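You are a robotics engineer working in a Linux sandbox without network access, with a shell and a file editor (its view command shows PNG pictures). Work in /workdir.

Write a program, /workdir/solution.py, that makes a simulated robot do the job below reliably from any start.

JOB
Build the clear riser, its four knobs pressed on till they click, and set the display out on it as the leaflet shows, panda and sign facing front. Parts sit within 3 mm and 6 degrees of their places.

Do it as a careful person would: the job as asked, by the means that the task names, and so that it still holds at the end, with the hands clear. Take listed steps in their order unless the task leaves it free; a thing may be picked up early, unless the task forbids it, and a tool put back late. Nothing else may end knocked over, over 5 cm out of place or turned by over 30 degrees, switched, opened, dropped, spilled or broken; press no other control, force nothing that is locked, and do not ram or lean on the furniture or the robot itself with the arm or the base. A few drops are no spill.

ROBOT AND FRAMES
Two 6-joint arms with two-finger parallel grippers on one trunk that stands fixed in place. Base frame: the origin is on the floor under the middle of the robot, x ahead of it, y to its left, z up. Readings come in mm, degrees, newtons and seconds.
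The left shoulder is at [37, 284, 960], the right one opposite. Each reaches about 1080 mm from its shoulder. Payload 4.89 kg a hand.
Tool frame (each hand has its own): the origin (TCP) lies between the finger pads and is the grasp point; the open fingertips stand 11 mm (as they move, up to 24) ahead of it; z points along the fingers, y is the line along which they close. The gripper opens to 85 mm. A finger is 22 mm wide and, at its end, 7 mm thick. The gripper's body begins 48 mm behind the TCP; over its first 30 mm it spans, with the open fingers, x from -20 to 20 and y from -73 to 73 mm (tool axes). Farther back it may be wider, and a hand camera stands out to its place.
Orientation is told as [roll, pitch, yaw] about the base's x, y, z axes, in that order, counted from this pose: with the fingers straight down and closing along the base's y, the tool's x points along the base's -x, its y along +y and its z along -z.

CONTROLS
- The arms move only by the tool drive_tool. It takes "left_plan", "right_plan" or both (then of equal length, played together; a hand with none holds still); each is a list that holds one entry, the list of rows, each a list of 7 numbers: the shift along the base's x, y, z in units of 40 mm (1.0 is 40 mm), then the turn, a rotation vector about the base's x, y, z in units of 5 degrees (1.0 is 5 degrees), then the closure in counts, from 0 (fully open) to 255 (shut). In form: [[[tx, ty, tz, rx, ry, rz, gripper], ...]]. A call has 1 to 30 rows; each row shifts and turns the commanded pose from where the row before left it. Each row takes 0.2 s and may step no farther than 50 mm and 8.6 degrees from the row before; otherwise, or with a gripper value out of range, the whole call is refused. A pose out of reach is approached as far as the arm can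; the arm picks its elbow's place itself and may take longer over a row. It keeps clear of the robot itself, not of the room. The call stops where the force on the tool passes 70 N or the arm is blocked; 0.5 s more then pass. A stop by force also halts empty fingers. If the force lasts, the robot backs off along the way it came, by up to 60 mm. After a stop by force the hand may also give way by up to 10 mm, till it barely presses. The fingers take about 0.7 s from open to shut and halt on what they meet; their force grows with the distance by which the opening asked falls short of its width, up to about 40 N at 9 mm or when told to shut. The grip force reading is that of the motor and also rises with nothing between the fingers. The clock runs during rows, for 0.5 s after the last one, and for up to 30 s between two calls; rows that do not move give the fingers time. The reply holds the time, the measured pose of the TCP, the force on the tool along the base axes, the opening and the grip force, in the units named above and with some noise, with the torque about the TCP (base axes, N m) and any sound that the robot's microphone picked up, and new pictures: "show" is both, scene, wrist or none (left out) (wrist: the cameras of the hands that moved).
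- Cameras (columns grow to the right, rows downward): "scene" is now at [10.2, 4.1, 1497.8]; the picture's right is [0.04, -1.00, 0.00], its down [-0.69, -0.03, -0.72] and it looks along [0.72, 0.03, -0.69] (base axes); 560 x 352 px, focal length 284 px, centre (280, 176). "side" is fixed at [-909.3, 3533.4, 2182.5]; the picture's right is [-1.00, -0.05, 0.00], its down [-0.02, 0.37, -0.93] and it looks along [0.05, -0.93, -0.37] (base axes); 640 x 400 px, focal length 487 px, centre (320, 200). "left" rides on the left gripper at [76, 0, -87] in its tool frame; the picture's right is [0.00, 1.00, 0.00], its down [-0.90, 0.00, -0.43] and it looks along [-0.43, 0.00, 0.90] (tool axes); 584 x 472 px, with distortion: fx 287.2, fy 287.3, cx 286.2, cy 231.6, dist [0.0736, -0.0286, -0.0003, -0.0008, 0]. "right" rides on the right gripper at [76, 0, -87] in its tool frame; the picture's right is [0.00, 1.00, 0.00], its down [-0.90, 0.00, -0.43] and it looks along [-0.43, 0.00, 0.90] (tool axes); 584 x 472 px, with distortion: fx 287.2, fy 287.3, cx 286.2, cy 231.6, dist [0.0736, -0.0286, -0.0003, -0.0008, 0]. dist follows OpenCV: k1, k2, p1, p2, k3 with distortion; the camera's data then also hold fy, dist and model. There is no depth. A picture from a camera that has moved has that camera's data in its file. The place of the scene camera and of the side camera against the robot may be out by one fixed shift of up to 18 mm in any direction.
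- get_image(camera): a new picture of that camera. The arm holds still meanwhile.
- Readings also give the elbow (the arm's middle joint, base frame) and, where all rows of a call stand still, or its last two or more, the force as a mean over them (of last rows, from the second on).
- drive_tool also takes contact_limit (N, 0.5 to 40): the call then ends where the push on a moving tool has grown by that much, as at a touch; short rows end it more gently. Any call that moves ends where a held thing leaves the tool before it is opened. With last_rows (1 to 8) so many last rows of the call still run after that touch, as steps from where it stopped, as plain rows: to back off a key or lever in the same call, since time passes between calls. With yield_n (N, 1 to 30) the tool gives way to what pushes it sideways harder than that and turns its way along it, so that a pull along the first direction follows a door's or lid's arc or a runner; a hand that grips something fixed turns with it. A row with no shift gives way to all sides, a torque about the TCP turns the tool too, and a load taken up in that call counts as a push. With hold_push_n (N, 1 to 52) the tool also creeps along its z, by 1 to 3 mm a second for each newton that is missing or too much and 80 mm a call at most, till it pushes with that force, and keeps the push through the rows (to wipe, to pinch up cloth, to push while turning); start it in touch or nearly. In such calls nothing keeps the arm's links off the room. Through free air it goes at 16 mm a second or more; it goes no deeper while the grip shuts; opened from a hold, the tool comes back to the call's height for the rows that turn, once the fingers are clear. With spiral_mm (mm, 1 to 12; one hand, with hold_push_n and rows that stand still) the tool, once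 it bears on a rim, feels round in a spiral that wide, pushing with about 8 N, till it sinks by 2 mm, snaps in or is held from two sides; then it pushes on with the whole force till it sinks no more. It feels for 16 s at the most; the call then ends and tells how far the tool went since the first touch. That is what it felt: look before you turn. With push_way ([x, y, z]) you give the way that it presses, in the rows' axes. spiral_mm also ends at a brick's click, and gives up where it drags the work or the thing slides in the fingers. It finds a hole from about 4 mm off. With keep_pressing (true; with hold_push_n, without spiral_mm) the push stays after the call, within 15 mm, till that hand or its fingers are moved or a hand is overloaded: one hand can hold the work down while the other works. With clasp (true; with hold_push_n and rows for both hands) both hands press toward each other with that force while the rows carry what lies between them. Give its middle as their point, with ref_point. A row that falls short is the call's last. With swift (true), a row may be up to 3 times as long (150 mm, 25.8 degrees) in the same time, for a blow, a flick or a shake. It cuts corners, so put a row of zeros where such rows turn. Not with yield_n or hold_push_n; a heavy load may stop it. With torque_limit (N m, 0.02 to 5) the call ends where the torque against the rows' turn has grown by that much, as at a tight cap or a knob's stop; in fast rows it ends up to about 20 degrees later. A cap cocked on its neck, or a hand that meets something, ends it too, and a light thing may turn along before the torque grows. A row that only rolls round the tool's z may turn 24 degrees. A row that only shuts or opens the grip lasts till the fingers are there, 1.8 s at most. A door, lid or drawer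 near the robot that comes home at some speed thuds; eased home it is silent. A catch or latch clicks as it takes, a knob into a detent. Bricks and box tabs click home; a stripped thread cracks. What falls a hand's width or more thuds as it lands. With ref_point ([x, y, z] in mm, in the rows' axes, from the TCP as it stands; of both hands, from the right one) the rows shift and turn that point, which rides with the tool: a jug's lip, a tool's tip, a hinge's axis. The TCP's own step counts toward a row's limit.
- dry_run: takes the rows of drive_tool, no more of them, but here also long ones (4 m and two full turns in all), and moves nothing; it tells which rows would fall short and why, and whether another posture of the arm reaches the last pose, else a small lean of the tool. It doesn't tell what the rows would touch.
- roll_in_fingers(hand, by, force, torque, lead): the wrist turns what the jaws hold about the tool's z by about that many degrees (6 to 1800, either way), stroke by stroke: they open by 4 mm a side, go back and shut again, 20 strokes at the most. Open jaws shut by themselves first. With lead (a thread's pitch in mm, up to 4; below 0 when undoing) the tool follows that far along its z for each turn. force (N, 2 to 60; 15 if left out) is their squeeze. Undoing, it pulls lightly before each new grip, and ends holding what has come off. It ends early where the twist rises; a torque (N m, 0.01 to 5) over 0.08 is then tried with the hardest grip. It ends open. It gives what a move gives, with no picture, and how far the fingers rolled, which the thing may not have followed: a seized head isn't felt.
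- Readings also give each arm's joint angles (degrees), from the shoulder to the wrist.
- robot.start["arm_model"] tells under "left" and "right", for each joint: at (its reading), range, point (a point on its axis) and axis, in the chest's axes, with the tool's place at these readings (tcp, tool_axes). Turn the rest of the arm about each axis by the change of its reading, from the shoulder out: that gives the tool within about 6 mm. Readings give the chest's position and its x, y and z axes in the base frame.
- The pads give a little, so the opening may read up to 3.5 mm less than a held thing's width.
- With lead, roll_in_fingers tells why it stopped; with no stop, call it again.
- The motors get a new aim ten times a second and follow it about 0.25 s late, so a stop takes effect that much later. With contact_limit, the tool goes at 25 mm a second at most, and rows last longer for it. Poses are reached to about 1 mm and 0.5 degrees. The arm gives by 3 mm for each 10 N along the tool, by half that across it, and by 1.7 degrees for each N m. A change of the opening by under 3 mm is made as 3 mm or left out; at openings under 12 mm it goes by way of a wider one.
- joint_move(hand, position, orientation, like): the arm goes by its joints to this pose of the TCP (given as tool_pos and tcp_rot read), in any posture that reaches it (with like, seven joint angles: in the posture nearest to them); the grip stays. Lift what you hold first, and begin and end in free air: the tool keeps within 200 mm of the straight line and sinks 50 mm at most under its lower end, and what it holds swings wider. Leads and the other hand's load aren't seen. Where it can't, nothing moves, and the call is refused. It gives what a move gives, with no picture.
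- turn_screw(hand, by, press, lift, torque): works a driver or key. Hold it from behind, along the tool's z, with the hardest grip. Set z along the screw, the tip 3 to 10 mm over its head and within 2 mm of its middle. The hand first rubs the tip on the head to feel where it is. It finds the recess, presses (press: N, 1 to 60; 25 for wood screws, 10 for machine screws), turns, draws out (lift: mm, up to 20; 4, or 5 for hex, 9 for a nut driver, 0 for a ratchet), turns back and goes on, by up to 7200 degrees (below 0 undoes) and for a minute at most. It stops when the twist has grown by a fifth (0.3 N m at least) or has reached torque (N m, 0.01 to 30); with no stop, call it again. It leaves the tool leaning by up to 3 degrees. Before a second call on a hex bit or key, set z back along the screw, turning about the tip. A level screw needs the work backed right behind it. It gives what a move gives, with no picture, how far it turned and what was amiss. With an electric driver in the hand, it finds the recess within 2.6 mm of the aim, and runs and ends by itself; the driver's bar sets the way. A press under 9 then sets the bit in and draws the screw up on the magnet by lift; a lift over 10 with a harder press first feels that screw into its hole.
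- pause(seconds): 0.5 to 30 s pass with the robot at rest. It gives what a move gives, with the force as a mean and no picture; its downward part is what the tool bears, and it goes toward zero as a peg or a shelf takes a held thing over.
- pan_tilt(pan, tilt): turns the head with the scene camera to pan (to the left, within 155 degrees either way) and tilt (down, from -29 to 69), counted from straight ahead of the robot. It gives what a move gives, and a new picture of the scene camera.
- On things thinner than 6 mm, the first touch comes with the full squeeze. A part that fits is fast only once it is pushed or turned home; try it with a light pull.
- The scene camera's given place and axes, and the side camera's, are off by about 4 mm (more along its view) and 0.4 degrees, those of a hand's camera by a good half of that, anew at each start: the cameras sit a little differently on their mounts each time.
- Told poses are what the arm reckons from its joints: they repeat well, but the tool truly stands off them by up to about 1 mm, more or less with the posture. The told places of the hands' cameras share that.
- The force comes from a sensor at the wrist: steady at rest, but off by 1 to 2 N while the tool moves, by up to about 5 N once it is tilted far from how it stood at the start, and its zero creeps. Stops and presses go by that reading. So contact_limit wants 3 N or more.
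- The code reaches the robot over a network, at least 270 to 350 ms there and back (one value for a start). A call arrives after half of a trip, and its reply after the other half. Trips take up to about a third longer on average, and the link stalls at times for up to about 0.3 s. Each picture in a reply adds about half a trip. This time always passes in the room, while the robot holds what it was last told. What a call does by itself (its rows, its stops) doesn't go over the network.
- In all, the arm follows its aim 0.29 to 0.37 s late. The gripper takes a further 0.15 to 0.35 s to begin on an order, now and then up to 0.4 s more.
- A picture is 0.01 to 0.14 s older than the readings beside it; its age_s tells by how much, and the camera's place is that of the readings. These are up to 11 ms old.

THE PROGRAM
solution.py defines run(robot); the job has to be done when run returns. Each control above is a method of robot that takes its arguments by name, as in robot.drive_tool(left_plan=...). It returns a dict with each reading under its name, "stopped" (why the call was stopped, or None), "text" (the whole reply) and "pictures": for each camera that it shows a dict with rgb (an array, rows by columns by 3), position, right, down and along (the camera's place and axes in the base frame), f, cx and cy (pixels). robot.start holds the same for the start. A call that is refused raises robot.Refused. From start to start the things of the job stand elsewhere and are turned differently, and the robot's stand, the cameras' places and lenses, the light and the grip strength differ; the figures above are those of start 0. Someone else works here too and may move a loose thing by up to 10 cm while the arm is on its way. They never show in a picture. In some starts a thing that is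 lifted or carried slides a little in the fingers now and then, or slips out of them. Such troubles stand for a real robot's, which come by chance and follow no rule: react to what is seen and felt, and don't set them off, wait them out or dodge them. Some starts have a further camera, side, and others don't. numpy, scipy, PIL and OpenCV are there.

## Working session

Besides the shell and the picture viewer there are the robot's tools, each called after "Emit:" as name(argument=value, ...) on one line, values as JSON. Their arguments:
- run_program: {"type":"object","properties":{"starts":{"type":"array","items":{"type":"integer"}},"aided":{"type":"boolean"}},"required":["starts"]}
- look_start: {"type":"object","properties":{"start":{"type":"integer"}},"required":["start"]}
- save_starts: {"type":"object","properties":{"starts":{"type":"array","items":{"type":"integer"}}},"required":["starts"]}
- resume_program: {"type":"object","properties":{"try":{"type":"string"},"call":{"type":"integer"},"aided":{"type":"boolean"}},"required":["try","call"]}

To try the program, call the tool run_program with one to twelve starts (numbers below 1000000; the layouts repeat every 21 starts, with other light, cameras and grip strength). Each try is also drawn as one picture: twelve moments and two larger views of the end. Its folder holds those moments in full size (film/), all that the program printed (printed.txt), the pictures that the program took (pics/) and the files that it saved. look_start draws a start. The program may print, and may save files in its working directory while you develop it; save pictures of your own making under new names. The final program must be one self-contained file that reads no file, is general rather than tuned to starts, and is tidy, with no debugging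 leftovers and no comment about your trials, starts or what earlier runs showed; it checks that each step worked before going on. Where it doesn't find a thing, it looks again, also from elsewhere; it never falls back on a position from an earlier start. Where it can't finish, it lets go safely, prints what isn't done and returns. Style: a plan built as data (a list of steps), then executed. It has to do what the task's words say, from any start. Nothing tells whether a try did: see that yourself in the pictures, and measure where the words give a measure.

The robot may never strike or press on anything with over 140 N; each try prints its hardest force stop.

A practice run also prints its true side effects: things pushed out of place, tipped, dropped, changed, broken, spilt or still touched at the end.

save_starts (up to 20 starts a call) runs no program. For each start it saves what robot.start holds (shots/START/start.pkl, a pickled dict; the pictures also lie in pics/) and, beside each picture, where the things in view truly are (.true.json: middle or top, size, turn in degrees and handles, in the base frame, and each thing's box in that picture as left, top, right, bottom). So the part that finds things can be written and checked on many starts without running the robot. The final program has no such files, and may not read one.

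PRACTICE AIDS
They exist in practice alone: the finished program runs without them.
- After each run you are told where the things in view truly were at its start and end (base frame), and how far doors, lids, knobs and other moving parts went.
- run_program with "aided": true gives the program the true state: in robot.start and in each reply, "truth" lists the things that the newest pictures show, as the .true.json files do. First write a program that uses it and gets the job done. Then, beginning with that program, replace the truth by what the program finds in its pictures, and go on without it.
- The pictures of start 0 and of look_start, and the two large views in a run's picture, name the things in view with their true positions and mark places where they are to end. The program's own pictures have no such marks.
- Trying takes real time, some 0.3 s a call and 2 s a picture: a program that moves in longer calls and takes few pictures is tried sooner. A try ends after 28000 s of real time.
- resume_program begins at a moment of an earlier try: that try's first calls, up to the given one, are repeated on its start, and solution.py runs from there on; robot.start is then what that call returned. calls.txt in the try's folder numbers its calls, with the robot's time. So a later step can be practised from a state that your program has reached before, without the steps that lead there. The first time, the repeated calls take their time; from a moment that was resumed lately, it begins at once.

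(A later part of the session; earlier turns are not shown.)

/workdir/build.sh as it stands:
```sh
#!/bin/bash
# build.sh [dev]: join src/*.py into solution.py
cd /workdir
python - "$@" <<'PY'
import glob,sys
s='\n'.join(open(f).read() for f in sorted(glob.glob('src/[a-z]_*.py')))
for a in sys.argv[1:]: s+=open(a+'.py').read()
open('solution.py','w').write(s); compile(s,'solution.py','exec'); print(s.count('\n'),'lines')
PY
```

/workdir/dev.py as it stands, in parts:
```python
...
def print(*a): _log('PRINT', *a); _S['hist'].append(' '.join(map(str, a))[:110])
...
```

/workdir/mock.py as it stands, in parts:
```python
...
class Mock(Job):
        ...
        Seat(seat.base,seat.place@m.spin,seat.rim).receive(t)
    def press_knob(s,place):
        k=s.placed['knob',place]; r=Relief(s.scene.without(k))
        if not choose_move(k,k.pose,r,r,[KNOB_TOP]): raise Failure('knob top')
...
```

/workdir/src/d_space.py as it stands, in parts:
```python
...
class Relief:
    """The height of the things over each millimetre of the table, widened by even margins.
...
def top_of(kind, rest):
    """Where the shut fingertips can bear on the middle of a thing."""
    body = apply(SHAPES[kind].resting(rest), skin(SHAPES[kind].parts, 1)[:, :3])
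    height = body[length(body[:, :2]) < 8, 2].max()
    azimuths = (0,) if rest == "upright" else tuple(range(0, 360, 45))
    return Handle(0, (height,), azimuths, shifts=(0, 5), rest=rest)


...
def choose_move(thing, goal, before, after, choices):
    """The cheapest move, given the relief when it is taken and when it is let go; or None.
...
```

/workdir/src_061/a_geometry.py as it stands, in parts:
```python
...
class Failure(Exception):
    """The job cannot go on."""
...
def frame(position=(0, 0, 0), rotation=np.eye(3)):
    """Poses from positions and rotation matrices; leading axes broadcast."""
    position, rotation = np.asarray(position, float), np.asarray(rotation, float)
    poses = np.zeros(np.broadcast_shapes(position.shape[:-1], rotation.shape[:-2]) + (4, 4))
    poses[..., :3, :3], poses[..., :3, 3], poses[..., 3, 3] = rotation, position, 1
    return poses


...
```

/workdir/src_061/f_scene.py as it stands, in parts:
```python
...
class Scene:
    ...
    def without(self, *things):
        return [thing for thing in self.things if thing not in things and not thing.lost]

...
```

```bash
cd /workdir && cp src_061/g_job.py src/g_job.py && cp solution_054.py solution.py && sed -n 40,100p mock.py
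```

```text
def fits(sc,t,gap):
    R=Relief(sc.without(*sc.riders(t))); p=apply(t.pose,thing_skin(t.shape)[:,:3]); c=R.cells(p)
    r=min(length(place_of(t.pose)[:2]-(37,s*284)) for s in (1,-1))
    return (R.heights[gap//2,c[:,0],c[:,1]]==0).all() and sc.inland(p).min()>25 and r<1075
def shove(sc,t,rng,a,b,gap=20):
    p=t.pose
    for _ in range(30):
        ang=rng.random()*6.283; d=rng.uniform(a,b); t.pose=frame((d*np.cos(ang),d*np.sin(ang),0))@p@about(Z,rng.uniform(-180,180)*(a==0))
        if fits(sc,t,gap): return True
    t.pose=p
def play(L,seed):
    rng=np.random.default_rng(seed*100+L); j=Mock(*W[L],rng); j.list_parts()
    small=[t for t in j.scene.things if t.loose or t.kind=='sign in holder']
    if seed:
        for t in small: shove(j.scene,t,rng,0,70,28)
        j.victim=rng.choice([t for t in small if t.loose])
    t0=time.time(); res='ok'
    for st in PLAN[5:-2]:
        try:
            with contextlib.redirect_stdout(io.StringIO()): j.attempt(st)
        except Failure as f: res='FAIL %s: %s'%(st.title,f); pickle.dump([(t.kind,t.pose) for t in j.scene.things],open(f'v/fail_{L}_{seed}.pkl','wb')); break
    print(L,seed,res,j.n,'; '.join(j.log),'%.0fs'%(time.time()-t0),flush=True); return j
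W=worlds()
PLAN=[Step(s.title,getattr(Mock,s.action.__name__),s.details) for s in PLAN]
if __name__=='__main__':
    for seed in range(int(sys.argv[1]),int(sys.argv[2])+1):
        for L in (map(int,sys.argv[3:]) if sys.argv[3:] else W): play(L,seed)
```

```bash
cd /workdir && nproc && python - <<'E'
s=open('mock.py').read()
a=s.index('    def press_knob'); b=s.index('def fits')
s=s[:a]+'''    def press_knob(s,kind,base,place,rim):
        k=s.placed['knob',place]; r=Relief(s.scene.without(k))
        if not choose_move(k,k.pose,r,r,[top_of('knob','upright')]): raise Failure('knob top')
    def check_posts(s,*a): return True
    def examine(s,t): return True
    def draw(s,t,shift): s.log.append('draw '+t.kind); t.pose=frame(shift)@t.pose
'''+s[b:]
open('mock.py','w').write(s)
E
(for g in "0 1 2 3 4 5 6" "7 8 9 10 11 12 13" "14 15 16 17 18 19 20"; do OMP_NUM_THREADS=1 timeout 550 python mock.py 0 0 $g 2>&1 & done; wait) | cut -c1-220
```

```text
2
14 0 ok 20  50s
7 0 ok 20  54s
0 0 ok 20  55s
15 0 ok 21 red tub c25; red tub [1012 -218]>[750 370] 51s
1 0 ok 20  49s
8 0 ok 20  51s
9 0 ok 20  49s
16 0 ok 21 blue tin [787 121]>[650 300] 56s
2 0 ok 21 red tub [1134 -290]>[780 260] 55s
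10 0 ok 21 panda [ 996 -521]>[ 950 -320] 48s
3 0 ok 20  52s
17 0 ok 21 green tub [1037  -64]>[ 850 -390] 75s
11 0 ok 20  52s
4 0 ok 20  50s
18 0 ok 22 green tub [883 -72]>[ 950 -260]; blue tin [865 252]>[780 350] 49s
5 0 ok 20  43s
12 0 ok 20  53s
19 0 ok 20  47s
Traceback (most recent call last):
  File "/workdir/mock.py", line 69, in <module>
    for L in (map(int,sys.argv[3:]) if sys.argv[3:] else W): play(L,seed)
                                                             ~~~~^^^^^^^^
  File "/workdir/mock.py", line 54, in play
    rng=np.random.default_rng(seed*100+L); j=Mock(*W[L],rng); j.list_parts()
                                                   ~^^^
KeyError: 20
6 0 ok 20  41s
13 0 ok 22 truffle [ 600 -108]>[ 720 -200]; blue tin [804 201]>[810 270] 44s
```

```bash
cd /workdir && ./build.sh && cp -r src src_064 && cp solution.py solution_064.py && awk 'length>100' solution.py | wc -l && (python -m pyflakes solution.py 2>&1 | head -5); grep -n -i "truth\|pickle\|open(\|imwrite\|start [0-9]\|trial\|debug\|TODO" solution.py; grep -n "print(" solution.py; sed -n 1,40p solution.py; diff solution.py solution_054.py | grep -c '^[<>]'
```

```text
2233 lines
0
python3.13: No module named pyflakes
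2156:                print(f"{step.title}: {setback}; trying again")
2231:            print(f"Stopped: {failure}. Not done:", "; ".join(step.title for step in PLAN[index:]))
2233:    print("The riser is built and the display is set out.")
"""Build the clear riser and set the cocoa display out on it as the leaflet shows.

The hand cameras find every part and are calibrated on the deck's printed outlines. The plinth
is drawn to where both arms reach it. Each step of PLAN then looks at its part, chooses a grasp
that is free at both ends, carries the part low, seats it by touch and looks at the result.
Lengths are in mm, angles in degrees, forces in newtons; poses are 4x4 matrices in the base frame.
"""
from contextlib import suppress
from dataclasses import dataclass, field
from functools import cache, cached_property
from itertools import compress, islice, product

import cv2
import numpy as np
from scipy.ndimage import map_coordinates
from scipy.optimize import least_squares
from scipy.sparse.csgraph import dijkstra
from scipy.spatial import ConvexHull
from scipy.spatial.transform import Rotation

TABLE = 740.0
X, Y, Z = np.eye(3)
inverse = np.linalg.inv


class Setback(Exception):
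    """An attempt went wrong in a way that another look and another try may mend."""


class Failure(Exception):
    """The job cannot go on."""


# ------------------------------------------------------------------------------------ geometry

def length(vectors):
    return np.linalg.norm(vectors, axis=-1)


def frame(position=(0, 0, 0), rotation=np.eye(3)):
114
```

Emit:
run_program(starts=[180,181,182,183,184,185,186,187,188,189,190,191], aided=false)

```text
start 180: the program ran to its end; ended at 1144 s after 422 calls; force stops 0; side effects: none; picture: runs/064_start180/film.png
truly, at the start (base frame, mm): riser plinth middle [899.0, 6.0, 756.0], turned -84.0 degrees; riser post middle [978.0, 449.0, 801.0], turned -117.0 degrees; riser post middle [956.0, 406.0, 801.0], turned -117.0 degrees; riser post middle [934.0, 363.0, 801.0], turned -117.0 degrees; riser post middle [912.0, 321.0, 801.0], turned -117.0 degrees; clear riser deck middle [684.0, 4.0, 755.0], turned -86.0 degrees; small cocoa tub middle [924.0, -241.0, 784.0], turned -80.0 degrees; small cocoa tub middle [746.0, -460.0, 784.0], turned 83.0 degrees; panda ornament middle [660.0, -250.0, 780.0], turned -177.0 degrees; oblong sweet dish middle [841.0, -369.0, 750.0], turned -171.0 degrees; foil truffle middle [622.0, -331.0, 750.0], turned 33.0 degrees; foil truffle middle [961.0, -364.0, 750.0], turned 94.0 degrees; roast sample tin middle [689.0, 518.0, 771.0], turned -92.0 degrees; roast sample tin middle [636.0, 395.0, 771.0], turned -30.0 degrees; roast sample tin middle [731.0, 243.0, 771.0], turned -105.0 degrees; cocoa sign middle [684.0, -346.0, 776.0], turned -77.0 degrees
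truly, at the end (base frame, mm): riser plinth middle [800.0, 9.0, 756.0], turned -90.0 degrees; riser post middle [798.0, -153.0, 803.0], turned -150.0 degrees; riser post middle [797.0, 173.0, 803.0], turned -135.0 degrees; riser post middle [874.0, -153.0, 803.0], turned -150.0 degrees; riser post middle [873.0, 172.0, 803.0], turned -135.0 degrees; clear riser deck middle [835.0, 10.0, 860.0], turned -90.0 degrees; small cocoa tub middle [833.0, 122.0, 894.0], turned -90.0 degrees; small cocoa tub middle [832.0, 52.0, 894.0], turned 90.0 degrees; panda ornament middle [833.0, -18.0, 890.0], turned -90.0 degrees; oblong sweet dish middle [833.0, -94.0, 860.0], turned -90.0 degrees; foil truffle middle [832.0, -94.0, 864.0], turned 160.0 degrees; foil truffle middle [862.0, -93.0, 864.0], turned 94.0 degrees; roast sample tin middle [739.0, 134.0, 777.0], turned -106.0 degrees; roast sample tin middle [741.0, 63.0, 777.0], turned -60.0 degrees; roast sample tin middle [741.0, -7.0, 777.0], turned -148.0 degrees; cocoa sign middle [741.0, -100.0, 790.0], turned -90.0 degrees
The riser is built and the display is set out.

start 181: the program ran to its end; ended at 1386 s after 523 calls; force stops 0; side effects: none; picture: runs/064_start181/film.png
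truly, at the start (base frame, mm): riser plinth middle [1009.0, -107.0, 756.0], turned -170.0 degrees; riser post middle [941.0, 372.0, 801.0], turned -102.0 degrees; riser post middle [931.0, 325.0, 801.0], turned -102.0 degrees; riser post middle [921.0, 278.0, 801.0], turned -102.0 degrees; riser post middle [911.0, 231.0, 801.0], turned -102.0 degrees; clear riser deck middle [690.0, 36.0, 755.0], turned -90.0 degrees; small cocoa tub middle [650.0, -210.0, 784.0], turned 112.0 degrees; small cocoa tub middle [755.0, -474.0, 784.0], turned -90.0 degrees; panda ornament middle [737.0, -272.0, 780.0], turned -63.0 degrees; oblong sweet dish middle [835.0, -364.0, 750.0], turned 82.0 degrees; foil truffle middle [951.0, -471.0, 750.0], turned -77.0 degrees; foil truffle middle [601.0, -108.0, 750.0], turned -79.0 degrees; foil truffle middle [749.0, -392.0, 750.0], turned 156.0 degrees; roast sample tin middle [653.0, 381.0, 771.0], turned -5.0 degrees; roast sample tin middle [791.0, 489.0, 771.0], turned 13.0 degrees; roast sample tin middle [805.0, 201.0, 771.0], turned 44.0 degrees
truly, at the end (base frame, mm): riser plinth middle [799.0, -23.0, 756.0], turned -92.0 degrees; riser post middle [790.0, -186.0, 803.0], turned -139.0 degrees; riser post middle [803.0, 140.0, 803.0], turned -122.0 degrees; riser post middle [866.0, -188.0, 803.0], turned -137.0 degrees; riser post middle [879.0, 137.0, 803.0], turned -107.0 degrees; clear riser deck middle [834.0, -24.0, 860.0], turned -92.0 degrees; small cocoa tub middle [837.0, 88.0, 894.0], turned 88.0 degrees; small cocoa tub middle [833.0, 18.0, 894.0], turned -92.0 degrees; panda ornament middle [831.0, -52.0, 890.0], turned -92.0 degrees; oblong sweet dish middle [827.0, -127.0, 860.0], turned 87.0 degrees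; foil truffle middle [857.0, -129.0, 864.0], turned -65.0 degrees; foil truffle middle [827.0, -127.0, 864.0], turned -7.0 degrees; foil truffle middle [797.0, -126.0, 864.0], turned 164.0 degrees; roast sample tin middle [745.0, 104.0, 777.0], turned -22.0 degrees; roast sample tin middle [743.0, 34.0, 777.0], turned -19.0 degrees; roast sample tin middle [739.0, -35.0, 777.0], turned 41.0 degrees
draw the plinth within reach: the plinth is not where it was; trying again
set knob 2 on its post: the knob is not where it was; trying again
The riser is built and the display is set out.

start 182: the program ran to its end; ended at 1277 s after 481 calls; force stops 0; side effects: none; picture: runs/064_start182/film.png
truly, at the start (base frame, mm): riser plinth middle [864.0, 37.0, 756.0], turned -89.0 degrees; riser post middle [942.0, 489.0, 801.0], turned -87.0 degrees; riser post middle [944.0, 441.0, 801.0], turned -87.0 degrees; riser post middle [947.0, 393.0, 801.0], turned -87.0 degrees; riser post middle [950.0, 346.0, 801.0], turned -87.0 degrees; clear riser deck middle [682.0, 41.0, 755.0], turned -94.0 degrees; small cocoa tub middle [1092.0, -207.0, 784.0], turned 73.0 degrees; small cocoa tub middle [883.0, -325.0, 784.0], turned 129.0 degrees; panda ornament middle [963.0, -440.0, 780.0], turned -172.0 degrees; oblong sweet dish middle [718.0, -218.0, 750.0], turned -84.0 degrees; foil truffle middle [907.0, -198.0, 750.0], turned 55.0 degrees; foil truffle middle [758.0, -366.0, 750.0], turned 70.0 degrees; foil truffle middle [1039.0, -336.0, 750.0], turned 180.0 degrees; roast sample tin middle [783.0, 536.0, 771.0], turned 44.0 degrees; roast sample tin middle [746.0, 451.0, 771.0], turned 39.0 degrees; roast sample tin middle [752.0,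 365.0, 771.0], turned -37.0 degrees
truly, at the end (base frame, mm): riser plinth middle [803.0, 49.0, 756.0], turned -90.0 degrees; riser post middle [800.0, -114.0, 803.0], turned -126.0 degrees; riser post middle [800.0, 213.0, 803.0], turned -105.0 degrees; riser post middle [876.0, -113.0, 803.0], turned -141.0 degrees; riser post middle [875.0, 212.0, 803.0], turned -90.0 degrees; clear riser deck middle [837.0, 50.0, 860.0], turned -90.0 degrees; small cocoa tub middle [835.0, 161.0, 894.0], turned 90.0 degrees; small cocoa tub middle [834.0, 93.0, 894.0], turned 90.0 degrees; panda ornament middle [835.0, 21.0, 890.0], turned -90.0 degrees; oblong sweet dish middle [835.0, -53.0, 860.0], turned -91.0 degrees; foil truffle middle [834.0, -53.0, 864.0], turned 84.0 degrees; roast sample tin middle [742.0, 174.0, 777.0], turned 29.0 degrees; roast sample tin middle [744.0, 104.0, 777.0], turned 8.0 degrees; roast sample tin middle [742.0, 33.0, 777.0], turned -66.0 degrees; cocoa sign middle [743.0, -60.0, 790.0], turned -90.0 degrees; riser knob middle [875.0, 212.0, 859.0], turned -128.0 degrees
set knob 3 on its post: the knob slipped out of the fingers; trying again
The riser is built and the display is set out.

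start 183: the program ran to its end; ended at 1205 s after 443 calls; force stops 0; side effects: none; picture: runs/064_start183/film.png
truly, at the start (base frame, mm): riser plinth middle [875.0, 36.0, 756.0], turned -90.0 degrees; riser post middle [942.0, 480.0, 801.0], turned -76.0 degrees; riser post middle [954.0, 433.0, 801.0], turned -76.0 degrees; riser post middle [966.0, 387.0, 801.0], turned -76.0 degrees; riser post middle [977.0, 340.0, 801.0], turned -76.0 degrees; clear riser deck middle [687.0, 76.0, 755.0], turned -85.0 degrees; small cocoa tub middle [1053.0, -121.0, 784.0], turned -71.0 degrees; small cocoa tub middle [1010.0, -218.0, 784.0], turned -65.0 degrees; panda ornament middle [832.0, -387.0, 780.0], turned 15.0 degrees; oblong sweet dish middle [699.0, -214.0, 750.0], turned 146.0 degrees; foil truffle middle [911.0, -384.0, 750.0], turned 100.0 degrees; foil truffle middle [916.0, -305.0, 750.0], turned -106.0 degrees; foil truffle middle [710.0, -455.0, 750.0], turned -163.0 degrees; roast sample tin middle [985.0, 269.0, 771.0], turned 3.0 degrees; roast sample tin middle [721.0, 374.0, 771.0], turned -129.0 degrees; roast sample tin middle [732.0, 489.0, 771.0], turned 178.0 degrees
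truly, at the end (base frame, mm): riser plinth middle [802.0, 60.0, 756.0], turned -90.0 degrees; riser post middle [800.0, -103.0, 803.0], turned -119.0 degrees; riser post middle [800.0, 223.0, 803.0], turned -90.0 degrees; riser post middle [875.0, -103.0, 803.0], turned -135.0 degrees; riser post middle [876.0, 223.0, 803.0], turned -75.0 degrees; clear riser deck middle [837.0, 60.0, 860.0], turned -90.0 degrees; small cocoa tub middle [835.0, 172.0, 894.0], turned -90.0 degrees; small cocoa tub middle [834.0, 103.0, 894.0], turned -90.0 degrees; panda ornament middle [835.0, 31.0, 890.0], turned -90.0 degrees; oblong sweet dish middle [835.0, -43.0, 860.0], turned 90.0 degrees; foil truffle middle [806.0, -42.0, 864.0], turned 112.0 degrees; foil truffle middle [835.0, -43.0, 864.0], turned -75.0 degrees; roast sample tin middle [743.0, 184.0, 777.0], turned 3.0 degrees; roast sample tin middle [743.0, 115.0, 777.0], turned -143.0 degrees; roast sample tin middle [743.0, 44.0, 777.0], turned 129.0 degrees; cocoa sign middle [742.0, -50.0, 790.0], turned -90.0 degrees
The riser is built and the display is set out.

start 184: the program ran to its end; ended at 1645 s after 664 calls; force stops 0; side effects: none; picture: runs/064_start184/film.png
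truly, at the start (base frame, mm): riser plinth middle [998.0, -78.0, 756.0], turned 3.0 degrees; riser post middle [937.0, 489.0, 801.0], turned -101.0 degrees; riser post middle [928.0, 442.0, 801.0], turned -101.0 degrees; riser post middle [918.0, 395.0, 801.0], turned -101.0 degrees; riser post middle [909.0, 347.0, 801.0], turned -101.0 degrees; clear riser deck middle [682.0, 28.0, 755.0], turned -90.0 degrees; small cocoa tub middle [990.0, -247.0, 784.0], turned -21.0 degrees; small cocoa tub middle [774.0, -451.0, 784.0], turned -56.0 degrees; panda ornament middle [877.0, -475.0, 780.0], turned -95.0 degrees; oblong sweet dish middle [1001.0, -384.0, 750.0], turned 140.0 degrees; foil truffle middle [733.0, -341.0, 750.0], turned 19.0 degrees; foil truffle middle [851.0, -223.0, 750.0], turned 99.0 degrees; foil truffle middle [873.0, -291.0, 750.0], turned -133.0 degrees; roast sample tin middle [716.0, 413.0, 771.0], turned 134.0 degrees; roast sample tin middle [749.0, 311.0, 771.0], turned 110.0 degrees; roast sample tin middle [787.0, 120.0, 771.0], turned 122.0 degrees
truly, at the end (base frame, mm): riser plinth middle [808.0, 6.0, 756.0], turned -86.0 degrees; riser post middle [816.0, -157.0, 803.0], turned 151.0 degrees; riser post middle [794.0, 169.0, 803.0], turned -115.0 degrees; riser post middle [892.0, -152.0, 803.0], turned -131.0 degrees; riser post middle [870.0, 173.0, 803.0], turned -115.0 degrees; clear riser deck middle [842.0, 9.0, 860.0], turned -86.0 degrees; small cocoa tub middle [833.0, 120.0, 894.0], turned -87.0 degrees; small cocoa tub middle [837.0, 51.0, 894.0], turned -86.0 degrees; panda ornament middle [842.0, -20.0, 890.0], turned -86.0 degrees; oblong sweet dish middle [846.0, -95.0, 860.0], turned 94.0 degrees; foil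 truffle middle [874.0, -93.0, 864.0], turned 20.0 degrees; foil truffle middle [845.0, -95.0, 864.0], turned 117.0 degrees; foil truffle middle [818.0, -97.0, 864.0], turned -113.0 degrees; roast sample tin middle [740.0, 126.0, 777.0], turned 115.0 degrees; roast sample tin middle [745.0, 56.0, 777.0], turned 84.0 degrees; roast sample tin middle [750.0, -14.0, 777.0], turned 97.0 degrees
stand post 4 in the plinth: the post does not go down into its place; trying again
stand post 4 in the plinth: the post is not where it was put; trying again
set the yellow tin in its socket: the yellow tin slipped out of the fingers; trying again
The riser is built and the display is set out.

start 185: the program ran to its end; ended at 1273 s after 480 calls; force stops 0; side effects: none; picture: runs/064_start185/film.png
truly, at the start (base frame, mm): riser plinth middle [867.0, 47.0, 756.0], turned -90.0 degrees; riser post middle [972.0, 442.0, 801.0], turned -107.0 degrees; riser post middle [957.0, 396.0, 801.0], turned -107.0 degrees; riser post middle [943.0, 351.0, 801.0], turned -107.0 degrees; riser post middle [929.0, 305.0, 801.0], turned -107.0 degrees; clear riser deck middle [677.0, 39.0, 755.0], turned -91.0 degrees; small cocoa tub middle [1036.0, -65.0, 784.0], turned -69.0 degrees; small cocoa tub middle [1039.0, -158.0, 784.0], turned -139.0 degrees; panda ornament middle [703.0, -443.0, 780.0], turned -54.0 degrees; oblong sweet dish middle [857.0, -232.0, 750.0], turned -127.0 degrees; foil truffle middle [1008.0, -310.0, 750.0], turned -138.0 degrees; foil truffle middle [979.0, -374.0, 750.0], turned 77.0 degrees; foil truffle middle [700.0, -199.0, 750.0], turned -94.0 degrees; roast sample tin middle [679.0, 376.0, 771.0], turned 99.0 degrees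; roast sample tin middle [743.0, 524.0, 771.0], turned -11.0 degrees; roast sample tin middle [686.0, 280.0, 771.0], turned 149.0 degrees
truly, at the end (base frame, mm): riser plinth middle [804.0, 41.0, 756.0], turned -90.0 degrees; riser post middle [801.0, -123.0, 803.0], turned -150.0 degrees; riser post middle [802.0, 204.0, 803.0], turned -120.0 degrees; riser post middle [877.0, -122.0, 803.0], turned -150.0 degrees; riser post middle [878.0, 204.0, 803.0], turned -120.0 degrees; clear riser deck middle [839.0, 40.0, 860.0], turned -90.0 degrees; small cocoa tub middle [837.0, 152.0, 894.0], turned -90.0 degrees; small cocoa tub middle [837.0, 83.0, 894.0], turned -90.0 degrees; panda ornament middle [836.0, 12.0, 890.0], turned -91.0 degrees; oblong sweet dish middle [836.0, -63.0, 860.0], turned -91.0 degrees; foil truffle middle [865.0, -63.0, 864.0], turned 102.0 degrees; roast sample tin middle [745.0, 166.0, 777.0], turned 84.0 degrees; roast sample tin middle [745.0, 95.0, 777.0], turned -41.0 degrees; roast sample tin middle [744.0, 25.0, 777.0], turned 134.0 degrees; cocoa sign middle [744.0, -70.0, 790.0], turned -90.0 degrees; riser knob middle [878.0, 204.0, 859.0], turned -160.0 degrees
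The riser is built and the display is set out.

start 186: the program ran to its end; ended at 2346 s after 849 calls; force stops 0; side effects: none; picture: runs/064_start186/film.png
truly, at the start (base frame, mm): riser plinth middle [1011.0, 111.0, 756.0], turned 0.0 degrees; riser post middle [922.0, 511.0, 801.0], turned -84.0 degrees; riser post middle [931.0, 416.0, 801.0], turned -84.0 degrees; riser post middle [936.0, 368.0, 801.0], turned -84.0 degrees; clear riser deck middle [733.0, 150.0, 755.0], turned -88.0 degrees; small cocoa tub middle [884.0, -72.0, 784.0], turned 137.0 degrees; small cocoa tub middle [828.0, -299.0, 784.0], turned 123.0 degrees; panda ornament middle [914.0, -353.0, 780.0], turned -173.0 degrees; oblong sweet dish middle [869.0, -190.0, 750.0], turned -43.0 degrees; foil truffle middle [984.0, -146.0, 750.0], turned -117.0 degrees; foil truffle middle [618.0, -183.0, 750.0], turned 113.0 degrees; foil truffle middle [750.0, -374.0, 750.0], turned 168.0 degrees; roast sample tin middle [935.0, 653.0, 771.0], turned 1.0 degrees; roast sample tin middle [678.0, 536.0, 771.0], turned 92.0 degrees; roast sample tin middle [866.0, 253.0, 771.0], turned -21.0 degrees; cocoa sign middle [727.0, -254.0, 776.0], turned -79.0 degrees
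truly, at the end (base frame, mm): riser plinth middle [718.0, 77.0, 756.0], turned -87.0 degrees; riser post middle [723.0, -87.0, 803.0], turned -116.0 degrees; riser post middle [707.0, 239.0, 803.0], turned -102.0 degrees; riser post middle [799.0, -83.0, 803.0], turned -147.0 degrees; riser post middle [783.0, 243.0, 803.0], turned -88.0 degrees; clear riser deck middle [752.0, 79.0, 860.0], turned -87.0 degrees; small cocoa tub middle [745.0, 190.0, 894.0], turned 93.0 degrees; small cocoa tub middle [748.0, 121.0, 894.0], turned -87.0 degrees; panda ornament middle [752.0, 50.0, 890.0], turned -87.0 degrees; oblong sweet dish middle [756.0, -25.0, 860.0], turned -87.0 degrees; foil truffle middle [727.0, -25.0, 864.0], turned -39.0 degrees; foil truffle middle [757.0, -25.0, 864.0], turned 132.0 degrees; foil truffle middle [785.0, -23.0, 864.0], turned -173.0 degrees; roast sample tin middle [654.0, 199.0, 777.0], turned -13.0 degrees; roast sample tin middle [656.0, 128.0, 777.0], turned 20.0 degrees; roast sample tin middle [659.0, 58.0, 777.0], turned -22.0 degrees
set knob 2 on its post: the knob slipped out of the fingers; trying again
set the red tub on its mark: the red tub is not where it was; trying again
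lay truffle 2 in the dish: the truffle slipped out of the fingers; trying again
lay truffle 2 in the dish: the fingers did not close on the truffle as they should; trying again
lay truffle 2 in the dish: the fingers did not close on the truffle as they should; trying again
lay truffle 2 in the dish: the fingers did not close on the truffle as they should; trying again
lay truffle 2 in the dish: the fingers did not close on the truffle as they should; trying again
lay truffle 2 in the dish: the fingers did not close on the truffle as they should; trying again
lay truffle 2 in the dish: the fingers did not close on the truffle as they should; trying again
The riser is built and the display is set out.

start 187: the program ran to its end; ended at 1133 s after 446 calls; force stops 0; side effects: none; picture: runs/064_start187/film.png
truly, at the start (base frame, mm): riser plinth middle [881.0, 56.0, 756.0], turned -83.0 degrees; riser post middle [920.0, 457.0, 801.0], turned -68.0 degrees; riser post middle [937.0, 412.0, 801.0], turned -68.0 degrees; riser post middle [955.0, 368.0, 801.0], turned -68.0 degrees; riser post middle [973.0, 323.0, 801.0], turned -68.0 degrees; clear riser deck middle [686.0, 14.0, 755.0], turned -89.0 degrees; small cocoa tub middle [961.0, -199.0, 784.0], turned -113.0 degrees; small cocoa tub middle [719.0, -431.0, 784.0], turned 135.0 degrees; panda ornament middle [941.0, -403.0, 780.0], turned 138.0 degrees; oblong sweet dish middle [784.0, -215.0, 750.0], turned -94.0 degrees; foil truffle middle [1028.0, -257.0, 750.0], turned 113.0 degrees; foil truffle middle [892.0, -232.0, 750.0], turned 153.0 degrees; foil truffle middle [963.0, -276.0, 750.0], turned 82.0 degrees; roast sample tin middle [771.0, 555.0, 771.0], turned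 111.0 degrees; roast sample tin middle [731.0, 392.0, 771.0], turned -1.0 degrees; roast sample tin middle [667.0, 374.0, 771.0], turned 72.0 degrees
truly, at the end (base frame, mm): riser plinth middle [807.0, 51.0, 756.0], turned -89.0 degrees; riser post middle [807.0, -112.0, 803.0], turned -104.0 degrees; riser post middle [801.0, 214.0, 803.0], turned -89.0 degrees; riser post middle [883.0, -110.0, 803.0], turned -149.0 degrees; riser post middle [877.0, 216.0, 803.0], turned -74.0 degrees; clear riser deck middle [841.0, 52.0, 860.0], turned -89.0 degrees; small cocoa tub middle [837.0, 164.0, 894.0], turned -89.0 degrees; small cocoa tub middle [838.0, 96.0, 894.0], turned 91.0 degrees; panda ornament middle [838.0, 25.0, 890.0], turned -90.0 degrees; oblong sweet dish middle [841.0, -51.0, 860.0], turned -89.0 degrees; foil truffle middle [841.0, -50.0, 864.0], turned 169.0 degrees; foil truffle middle [813.0, -51.0, 864.0], turned 101.0 degrees; roast sample tin middle [746.0, 175.0, 777.0], turned 91.0 degrees; roast sample tin middle [747.0, 106.0, 777.0], turned -29.0 degrees; roast sample tin middle [748.0, 35.0, 777.0], turned 29.0 degrees; cocoa sign middle [749.0, -60.0, 790.0], turned -89.0 degrees
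set the yellow tin in its socket: the yellow tin is not where it was; trying again
The riser is built and the display is set out.

start 188: the program ran to its end; ended at 1263 s after 481 calls; force stops 0; side effects: none; picture: runs/064_start188/film.png
truly, at the start (base frame, mm): riser plinth middle [878.0, 19.0, 756.0], turned -89.0 degrees; riser post middle [949.0, 430.0, 801.0], turned -75.0 degrees; riser post middle [961.0, 384.0, 801.0], turned -75.0 degrees; riser post middle [973.0, 338.0, 801.0], turned -75.0 degrees; clear riser deck middle [681.0, 37.0, 755.0], turned -90.0 degrees; small cocoa tub middle [770.0, -322.0, 784.0], turned 135.0 degrees; small cocoa tub middle [1083.0, -235.0, 784.0], turned 90.0 degrees; panda ornament middle [957.0, -375.0, 780.0], turned -142.0 degrees; oblong sweet dish middle [787.0, -225.0, 750.0], turned -90.0 degrees; foil truffle middle [686.0, -426.0, 750.0], turned -90.0 degrees; foil truffle middle [1022.0, -190.0, 750.0], turned -148.0 degrees; foil truffle middle [660.0, -195.0, 750.0], turned 137.0 degrees; roast sample tin middle [699.0, 265.0, 771.0], turned -29.0 degrees; roast sample tin middle [646.0, 351.0, 771.0], turned 176.0 degrees; roast sample tin middle [734.0, 531.0, 771.0], turned 39.0 degrees; cocoa sign middle [689.0, -281.0, 776.0], turned -94.0 degrees
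truly, at the end (base frame, mm): riser plinth middle [808.0, 30.0, 756.0], turned -90.0 degrees; riser post middle [806.0, -133.0, 803.0], turned -120.0 degrees; riser post middle [805.0, 193.0, 803.0], turned -91.0 degrees; riser post middle [882.0, -132.0, 803.0], turned -136.0 degrees; riser post middle [881.0, 193.0, 803.0], turned -91.0 degrees; clear riser deck middle [843.0, 30.0, 860.0], turned -90.0 degrees; small cocoa tub middle [840.0, 143.0, 894.0], turned 91.0 degrees; small cocoa tub middle [840.0, 74.0, 894.0], turned 90.0 degrees; panda ornament middle [840.0, 2.0, 890.0], turned -90.0 degrees; oblong sweet dish middle [841.0, -73.0, 860.0], turned -90.0 degrees; foil truffle middle [871.0, -72.0, 864.0], turned -58.0 degrees; roast sample tin middle [748.0, 155.0, 777.0], turned -47.0 degrees; roast sample tin middle [749.0, 86.0, 777.0], turned 162.0 degrees; roast sample tin middle [749.0, 15.0, 777.0], turned -5.0 degrees; cocoa sign middle [748.0, -80.0, 790.0], turned -90.0 degrees; riser knob middle [882.0, -132.0, 859.0], turned 174.0 degrees
The riser is built and the display is set out.

start 189: the program ran to its end; ended at 1137 s after 429 calls; force stops 0; side effects: none; picture: runs/064_start189/film.png
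truly, at the start (base frame, mm): riser plinth middle [903.0, 40.0, 756.0], turned -91.0 degrees; riser post middle [956.0, 454.0, 801.0], turned -89.0 degrees; riser post middle [956.0, 406.0, 801.0], turned -89.0 degrees; riser post middle [957.0, 358.0, 801.0], turned -89.0 degrees; riser post middle [958.0, 310.0, 801.0], turned -89.0 degrees; clear riser deck middle [688.0, 64.0, 755.0], turned 97.0 degrees; small cocoa tub middle [789.0, -239.0, 784.0], turned -104.0 degrees; small cocoa tub middle [968.0, -341.0, 784.0], turned 11.0 degrees; panda ornament middle [854.0, -469.0, 780.0], turned 110.0 degrees; oblong sweet dish middle [653.0, -201.0, 750.0], turned 82.0 degrees; foil truffle middle [660.0, -376.0, 750.0], turned 139.0 degrees; foil truffle middle [882.0, -393.0, 750.0], turned -79.0 degrees; roast sample tin middle [784.0, 308.0, 771.0], turned -175.0 degrees; roast sample tin middle [787.0, 554.0, 771.0], turned 82.0 degrees; roast sample tin middle [705.0, 303.0, 771.0], turned 136.0 degrees; cocoa sign middle [791.0, -346.0, 776.0], turned -116.0 degrees
truly, at the end (base frame, mm): riser plinth middle [795.0, 50.0, 756.0], turned -90.0 degrees; riser post middle [793.0, -113.0, 803.0], turned -134.0 degrees; riser post middle [792.0, 212.0, 803.0], turned -105.0 degrees; riser post middle [869.0, -113.0, 803.0], turned -164.0 degrees; riser post middle [868.0, 214.0, 803.0], turned -90.0 degrees; clear riser deck middle [830.0, 50.0, 860.0], turned -90.0 degrees; small cocoa tub middle [828.0, 162.0, 894.0], turned -89.0 degrees; small cocoa tub middle [828.0, 93.0, 894.0], turned 90.0 degrees; panda ornament middle [827.0, 21.0, 890.0], turned -90.0 degrees; oblong sweet dish middle [828.0, -54.0, 860.0], turned 90.0 degrees; roast sample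 tin middle [736.0, 175.0, 777.0], turned 170.0 degrees; roast sample tin middle [736.0, 104.0, 777.0], turned 52.0 degrees; roast sample tin middle [736.0, 34.0, 777.0], turned 91.0 degrees; cocoa sign middle [735.0, -62.0, 790.0], turned -90.0 degrees; riser knob middle [868.0, 214.0, 859.0], turned -169.0 degrees; riser knob middle [792.0, 212.0, 859.0], turned -135.0 degrees
The riser is built and the display is set out.

start 190: the program ran to its end; ended at 1132 s after 451 calls; force stops 0; side effects: none; picture: runs/064_start190/film.png
truly, at the start (base frame, mm): riser plinth middle [876.0, 27.0, 756.0], turned -90.0 degrees; riser post middle [939.0, 475.0, 801.0], turned -90.0 degrees; riser post middle [939.0, 427.0, 801.0], turned -90.0 degrees; riser post middle [938.0, 379.0, 801.0], turned -90.0 degrees; riser post middle [938.0, 331.0, 801.0], turned -90.0 degrees; clear riser deck middle [689.0, 26.0, 755.0], turned -93.0 degrees; small cocoa tub middle [920.0, -256.0, 784.0], turned -78.0 degrees; small cocoa tub middle [816.0, -359.0, 784.0], turned 62.0 degrees; panda ornament middle [674.0, -206.0, 780.0], turned -101.0 degrees; oblong sweet dish middle [816.0, -251.0, 750.0], turned -90.0 degrees; foil truffle middle [627.0, -301.0, 750.0], turned -73.0 degrees; foil truffle middle [983.0, -298.0, 750.0], turned -39.0 degrees; foil truffle middle [723.0, -460.0, 750.0], turned -142.0 degrees; roast sample tin middle [747.0, 532.0, 771.0], turned -28.0 degrees; roast sample tin middle [765.0, 286.0, 771.0], turned 31.0 degrees; roast sample tin middle [848.0, 566.0, 771.0], turned 125.0 degrees
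truly, at the end (base frame, mm): riser plinth middle [806.0, 41.0, 756.0], turned -90.0 degrees; riser post middle [804.0, -121.0, 803.0], turned -135.0 degrees; riser post middle [803.0, 205.0, 803.0], turned -105.0 degrees; riser post middle [880.0, -121.0, 803.0], turned -165.0 degrees; riser post middle [879.0, 204.0, 803.0], turned -90.0 degrees; clear riser deck middle [841.0, 42.0, 860.0], turned -90.0 degrees; small cocoa tub middle [838.0, 154.0, 894.0], turned -90.0 degrees; small cocoa tub middle [838.0, 85.0, 894.0], turned 90.0 degrees; panda ornament middle [838.0, 14.0, 890.0], turned -90.0 degrees; oblong sweet dish middle [839.0, -61.0, 860.0], turned -90.0 degrees; foil truffle middle [839.0, -61.0, 864.0], turned 7.0 degrees; roast sample tin middle [746.0, 167.0, 777.0], turned -43.0 degrees; roast sample tin middle [747.0, 96.0, 777.0], turned 16.0 degrees; roast sample tin middle [747.0, 27.0, 777.0], turned 80.0 degrees; cocoa sign middle [746.0, -67.0, 790.0], turned -90.0 degrees; riser knob middle [880.0, -121.0, 859.0], turned -180.0 degrees
The riser is built and the display is set out.

start 191: the program ran to its end; ended at 1567 s after 522 calls; force stops 0; side effects: none; picture: runs/064_start191/film.png
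truly, at the start (base frame, mm): riser plinth middle [886.0, -51.0, 756.0], turned -95.0 degrees; riser post middle [924.0, 331.0, 801.0], turned -86.0 degrees; riser post middle [927.0, 283.0, 801.0], turned -86.0 degrees; riser post middle [930.0, 235.0, 801.0], turned -86.0 degrees; riser post middle [933.0, 187.0, 801.0], turned -86.0 degrees; clear riser deck middle [684.0, -63.0, 755.0], turned -95.0 degrees; small cocoa tub middle [868.0, -457.0, 784.0], turned 138.0 degrees; small cocoa tub middle [1133.0, -289.0, 784.0], turned 85.0 degrees; panda ornament middle [822.0, -323.0, 780.0], turned 153.0 degrees; oblong sweet dish middle [1026.0, -314.0, 750.0], turned 87.0 degrees; foil truffle middle [662.0, -339.0, 750.0], turned 154.0 degrees; foil truffle middle [755.0, -348.0, 750.0], turned -39.0 degrees; roast sample tin middle [681.0, 217.0, 771.0], turned -125.0 degrees; roast sample tin middle [940.0, 420.0, 771.0], turned 119.0 degrees; roast sample tin middle [774.0, 209.0, 771.0], turned 160.0 degrees; cocoa sign middle [716.0, -433.0, 776.0], turned -103.0 degrees
truly, at the end (base frame, mm): riser plinth middle [806.0, -53.0, 756.0], turned -90.0 degrees; riser post middle [924.0, 331.0, 801.0], turned -86.0 degrees; riser post middle [927.0, 283.0, 801.0], turned -86.0 degrees; riser post middle [1107.0, -205.0, 748.0], turned -176.0 degrees; riser post middle [881.0, 110.0, 803.0], turned -90.0 degrees; clear riser deck middle [622.0, -63.0, 755.0], turned -90.0 degrees; small cocoa tub middle [868.0, -457.0, 784.0], turned 138.0 degrees; small cocoa tub middle [762.0, -581.0, 784.0], turned 90.0 degrees; panda ornament middle [822.0, -323.0, 780.0], turned 153.0 degrees; oblong sweet dish middle [960.0, -520.0, 750.0], turned 90.0 degrees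; foil truffle middle [866.0, -547.0, 750.0], turned -105.0 degrees; foil truffle middle [662.0, -339.0, 750.0], turned 154.0 degrees; foil truffle middle [755.0, -348.0, 750.0], turned -39.0 degrees; roast sample tin middle [691.0, 299.0, 771.0], turned -125.0 degrees; roast sample tin middle [940.0, 420.0, 771.0], turned 119.0 degrees; roast sample tin middle [774.0, 209.0, 771.0], turned 160.0 degrees
stand post 2 in the plinth: the post slipped out of the fingers; trying again
Stopped: the post is nowhere to be seen. Not done: stand post 2 in the plinth; stand post 3 in the plinth; stand post 4 in the plinth; stand the sign in its slot; set the yellow tin in its socket; set the orange tin in its socket; set the blue tin in its socket; check that the posts stand straight; lay the deck on the posts; set knob 1 on its post; set knob 2 on its post; set knob 3 on its post; set knob 4 on its post; press knob 1 till it clicks; press knob 2 till it clicks; press knob 3 till it clicks; press knob 4 till it clicks; measure the riser; set the green tub on its mark; set the red tub on its mark; set the dish on its mark; set the panda on its mark; lay truffle 1 in the dish; lay truffle 2 in the dish; lay truffle 3 in the dish; look the display over; move the hands clear
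```

```bash
cd /workdir && cat grade054.py | cut -c1-260 | head -40; ls runs/064_start191 runs/064_start191/film; ls runs/064_start191/pics | wc -l
```

```text
import numpy as np
R={
146:dict(p=(806,31,-89),posts=[(806,-132),(802,194),(882,-132),(878,195)],deck=(841,32),g=(838,143),r=(838,73),panda=(840,2),dish=(840,-71),tr=[(841,-72)],sign=(748,-80)),
167:dict(p=(802,28,-90),posts=[(799,-135),(798,191),(876,-135),(874,192)],deck=(836,28),g=(833,141),r=(834,71),panda=(834,0),dish=(833,-74),tr=[(862,-75)],sign=(742,-81)),
170:dict(p=(805,-51,-90),posts=[(802,-214),(802,112),(878,-214),(878,112)],deck=(839,-51),g=(837,61),r=(837,-7),panda=(838,-79),dish=(836,-154),tr=[(866,-154),(807,-155),(837,-153)]),
171:dict(p=(806,-36,-89),posts=[(807,-199),(800,126),(883,-198),(876,128)],deck=(842,-35),g=(836,76),r=(839,8),panda=(840,-65),dish=(840,-139),tr=[(840,-139),(869,-139),(812,-141)]),
172:dict(p=(801,133,-89),posts=[(802,-30),(796,297),(877,-28),(871,298)],deck=(836,134),g=(832,245),r=(832,178),panda=(833,105),dish=(835,31),tr=[(835,30)],sign=(743,21)),
173:dict(p=(801,-51,-90),posts=[(799,-215),(797,112),(875,-214),(873,112)],deck=(835,-51),g=(833,62),r=(832,-7),panda=(832,-79),dish=(833,-154),tr=[(861,-154),(832,-153),(805,-153)]),
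174:dict(p=(807,-8,-90),posts=[(805,-171),(804,155),(881,-171),(880,155)],deck=(842,-8),g=(840,104),r=(840,35),panda=(840,-37),dish=(840,-111),tr=[(868,-110),(840,-111),(811,-111)]),
176:dict(p=(803,49,-90),posts=[(800,-114),(801,212),(877,-114),(877,212)],deck=(838,49),g=(836,161),r=(835,92),panda=(836,21),dish=(835,-54),tr=[],sign=(743,-61)),
177:dict(p=(806,133,-89),posts=[(806,-30),(800,295),(882,-29),(876,297)],deck=(841,133),g=(837,246),r=(837,178),panda=(839,107),dish=(840,29),tr=[(841,29)],sign=(748,23)),
178:dict(p=(804,-42,-90),posts=[(800,-204),(802,122),(876,-205),(878,121)],deck=(839,-42),g=(836,70),r=(837,1),panda=(837,-70),dish=(836,-145),tr=[(807,-144),(836,-144),(865,-144)]),
179:dict(p=(804,12,-89),posts=[(805,-151),(799,175),(881,-149),(874,176)],deck=(839,13),g=(834,124),r=(837,56),panda=(838,-16),dish=(838,-91),tr=[(839,-92),(808,-93)],sign=(746,-99)),
}
for s,d in R.items():
    P=np.array(d['posts'],float); ey=(P[1]+P[3]-P[0]-P[2]); ey/=np.linalg.norm(ey); ex=np.array([ey[1],-ey[0]])
    o=np.array(d['deck'],float)
    out=[]
    for k,(a,b) in dict(g=(-3.1,112),r=(-3.1,43),panda=(-3.1,-28.1),dish=(-3.1,-103.2)).items():
        out.append(f"{k} {np.linalg.norm(np.array(d[k])-(o+a*ex+b*ey)):.1f}")
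    for t in d['tr']:
        out.append(f"tr {min(np.linalg.norm(np.array(t)-(np.array(d['dish'])+a*ex)) for a in (0,29,-29)):.1f}")
    print(s,*out,sep='  ')
runs/064_start191:
calls.txt
film
film.png
pics
printed.txt
solution.py

runs/064_start191/film:
00_0s.png
01_48s.png
02_95s.png
03_146s.png
04_246s.png
05_368s.png
06_518s.png
07_720s.png
08_991s.png
09_1166s.png
10_1372s.png
11_1567s.png
400
```

```bash
cd /workdir && cat > grade064.py <<'E'
import numpy as np
R={
180:dict(p=(800,9),posts=[(798,-153),(797,173),(874,-153),(873,172)],deck=(835,10),g=(833,122),r=(832,52),panda=(833,-18),dish=(833,-94),tr=[(832,-94),(862,-93)],tins=[(739,134),(741,63),(741,-7)],sign=(741,-100)),
181:dict(p=(799,-23),posts=[(790,-186),(803,140),(866,-188),(879,137)],deck=(834,-24),g=(837,88),r=(833,18),panda=(831,-52),dish=(827,-127),tr=[(857,-129),(827,-127),(797,-126)],tins=[(745,104),(743,34),(739,-35)]),
182:dict(p=(803,49),posts=[(800,-114),(800,213),(876,-113),(875,212)],deck=(837,50),g=(835,161),r=(834,93),panda=(835,21),dish=(835,-53),tr=[(834,-53)],tins=[(742,174),(744,104),(742,33)],sign=(743,-60)),
183:dict(p=(802,60),posts=[(800,-103),(800,223),(875,-103),(876,223)],deck=(837,60),g=(835,172),r=(834,103),panda=(835,31),dish=(835,-43),tr=[(806,-42),(835,-43)],tins=[(743,184),(743,115),(743,44)],sign=(742,-50)),
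184:dict(p=(808,6),posts=[(816,-157),(794,169),(892,-152),(870,173)],deck=(842,9),g=(833,120),r=(837,51),panda=(842,-20),dish=(846,-95),tr=[(874,-93),(845,-95),(818,-97)],tins=[(740,126),(745,56),(750,-14)]),
185:dict(p=(804,41),posts=[(801,-123),(802,204),(877,-122),(878,204)],deck=(839,40),g=(837,152),r=(837,83),panda=(836,12),dish=(836,-63),tr=[(865,-63)],tins=[(745,166),(745,95),(744,25)],sign=(744,-70)),
186:dict(p=(718,77),posts=[(723,-87),(707,239),(799,-83),(783,243)],deck=(752,79),g=(745,190),r=(748,121),panda=(752,50),dish=(756,-25),tr=[(727,-25),(757,-25),(785,-23)],tins=[(654,199),(656,128),(659,58)]),
187:dict(p=(807,51),posts=[(807,-112),(801,214),(883,-110),(877,216)],deck=(841,52),g=(837,164),r=(838,96),panda=(838,25),dish=(841,-51),tr=[(841,-50),(813,-51)],tins=[(746,175),(747,106),(748,35)],sign=(749,-60)),
188:dict(p=(808,30),posts=[(806,-133),(805,193),(882,-132),(881,193)],deck=(843,30),g=(840,143),r=(840,74),panda=(840,2),dish=(841,-73),tr=[(871,-72)],tins=[(748,155),(749,86),(749,15)],sign=(748,-80)),
189:dict(p=(795,50),posts=[(793,-113),(792,212),(869,-113),(868,214)],deck=(830,50),g=(828,162),r=(828,93),panda=(827,21),dish=(828,-54),tr=[],tins=[(736,175),(736,104),(736,34)],sign=(735,-62)),
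190:dict(p=(806,41),posts=[(804,-121),(803,205),(880,-121),(879,204)],deck=(841,42),g=(838,154),r=(838,85),panda=(838,14),dish=(839,-61),tr=[(839,-61)],tins=[(746,167),(747,96),(747,27)],sign=(746,-67)),
}
for s,d in R.items():
    P=np.array(d['posts'],float); ey=(P[1]+P[3]-P[0]-P[2]); ey/=np.linalg.norm(ey); ex=np.array([ey[1],-ey[0]])
    o=np.array(d['deck'],float); p=np.array(d['p'],float); n=np.linalg.norm
    out=[]
    for k,(a,b) in dict(g=(-3.1,112),r=(-3.1,43),panda=(-3.1,-28.1),dish=(-3.1,-103.2)).items():
        out.append(f"{k} {n(d[k]-(o+a*ex+b*ey)):.1f}")
    out.append('tins '+' '.join('%.1f'%n(t-(p-60*ex+b*ey)) for t,b in zip(d['tins'],(125,55,-15))))
    if 'sign' in d: out.append('sign %.1f'%n(d['sign']-(p-60*ex-110*ey)))
    for t in d['tr']:
        out.append(f"tr {min(n(np.array(t)-(np.array(d['dish'])+a*ex)) for a in (0,29,-29)):.1f}")
    print(s,*out,sep='  ')
E
python grade064.py; python - <<'E'
import cv2,glob,numpy as np
ims=[]
for s in range(180,192):
    im=cv2.imread(f'/workdir/runs/064_start{s}/film.png'); 
    c=im[700:900,190:450]; c=cv2.resize(c,None,fx=1.9,fy=1.9,interpolation=cv2.INTER_CUBIC)
    cv2.putText(c,str(s),(5,22),0,0.8,(0,255,255),2); ims.append(c)
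cv2.imwrite('/workdir/v/ends064.png',np.vstack([np.hstack(ims[i:i+4]) for i in (0,4,8)])); print(im.shape)
E
```

```text
180  g 1.4  r 1.0  panda 1.0  dish 1.1  tins 0.6 1.4 1.3  sign 1.4  tr 1.0  tr 0.9
181  g 1.6  r 1.2  panda 1.2  dish 0.2  tins 1.0 1.8 0.8  tr 1.3  tr 0.0  tr 1.0
182  g 1.6  r 0.2  panda 1.4  dish 1.0  tins 0.8 1.1 1.4  sign 1.1  tr 1.0
183  g 0.9  r 0.0  panda 1.5  dish 1.3  tins 1.4 0.9 1.5  sign 0.2  tr 1.0  tr 0.0
184  g 1.7  r 1.2  panda 1.4  dish 0.8  tins 0.7 1.0 1.3  tr 0.9  tr 1.0  tr 0.9
185  g 0.8  r 1.0  panda 0.2  dish 0.5  tins 0.6 1.4 1.2  sign 1.2  tr 0.1
186  g 1.7  r 1.4  panda 1.9  dish 2.2  tins 2.1 1.2 1.1  tr 1.4  tr 1.0  tr 0.6
187  g 1.2  r 1.4  panda 1.2  dish 1.2  tins 1.3 1.5 0.7  sign 0.1  tr 1.0  tr 1.1
188  g 1.1  r 1.0  panda 0.1  dish 0.8  tins 0.4 1.7 1.0  sign 0.4  tr 1.4
189  g 1.4  r 1.2  panda 0.9  dish 1.1  tins 1.4 1.4 1.3  sign 1.8
190  g 0.4  r 0.2  panda 0.1  dish 0.8  tins 1.2 1.2 1.5  sign 2.2  tr 0.0
(1000, 1280, 3)
```

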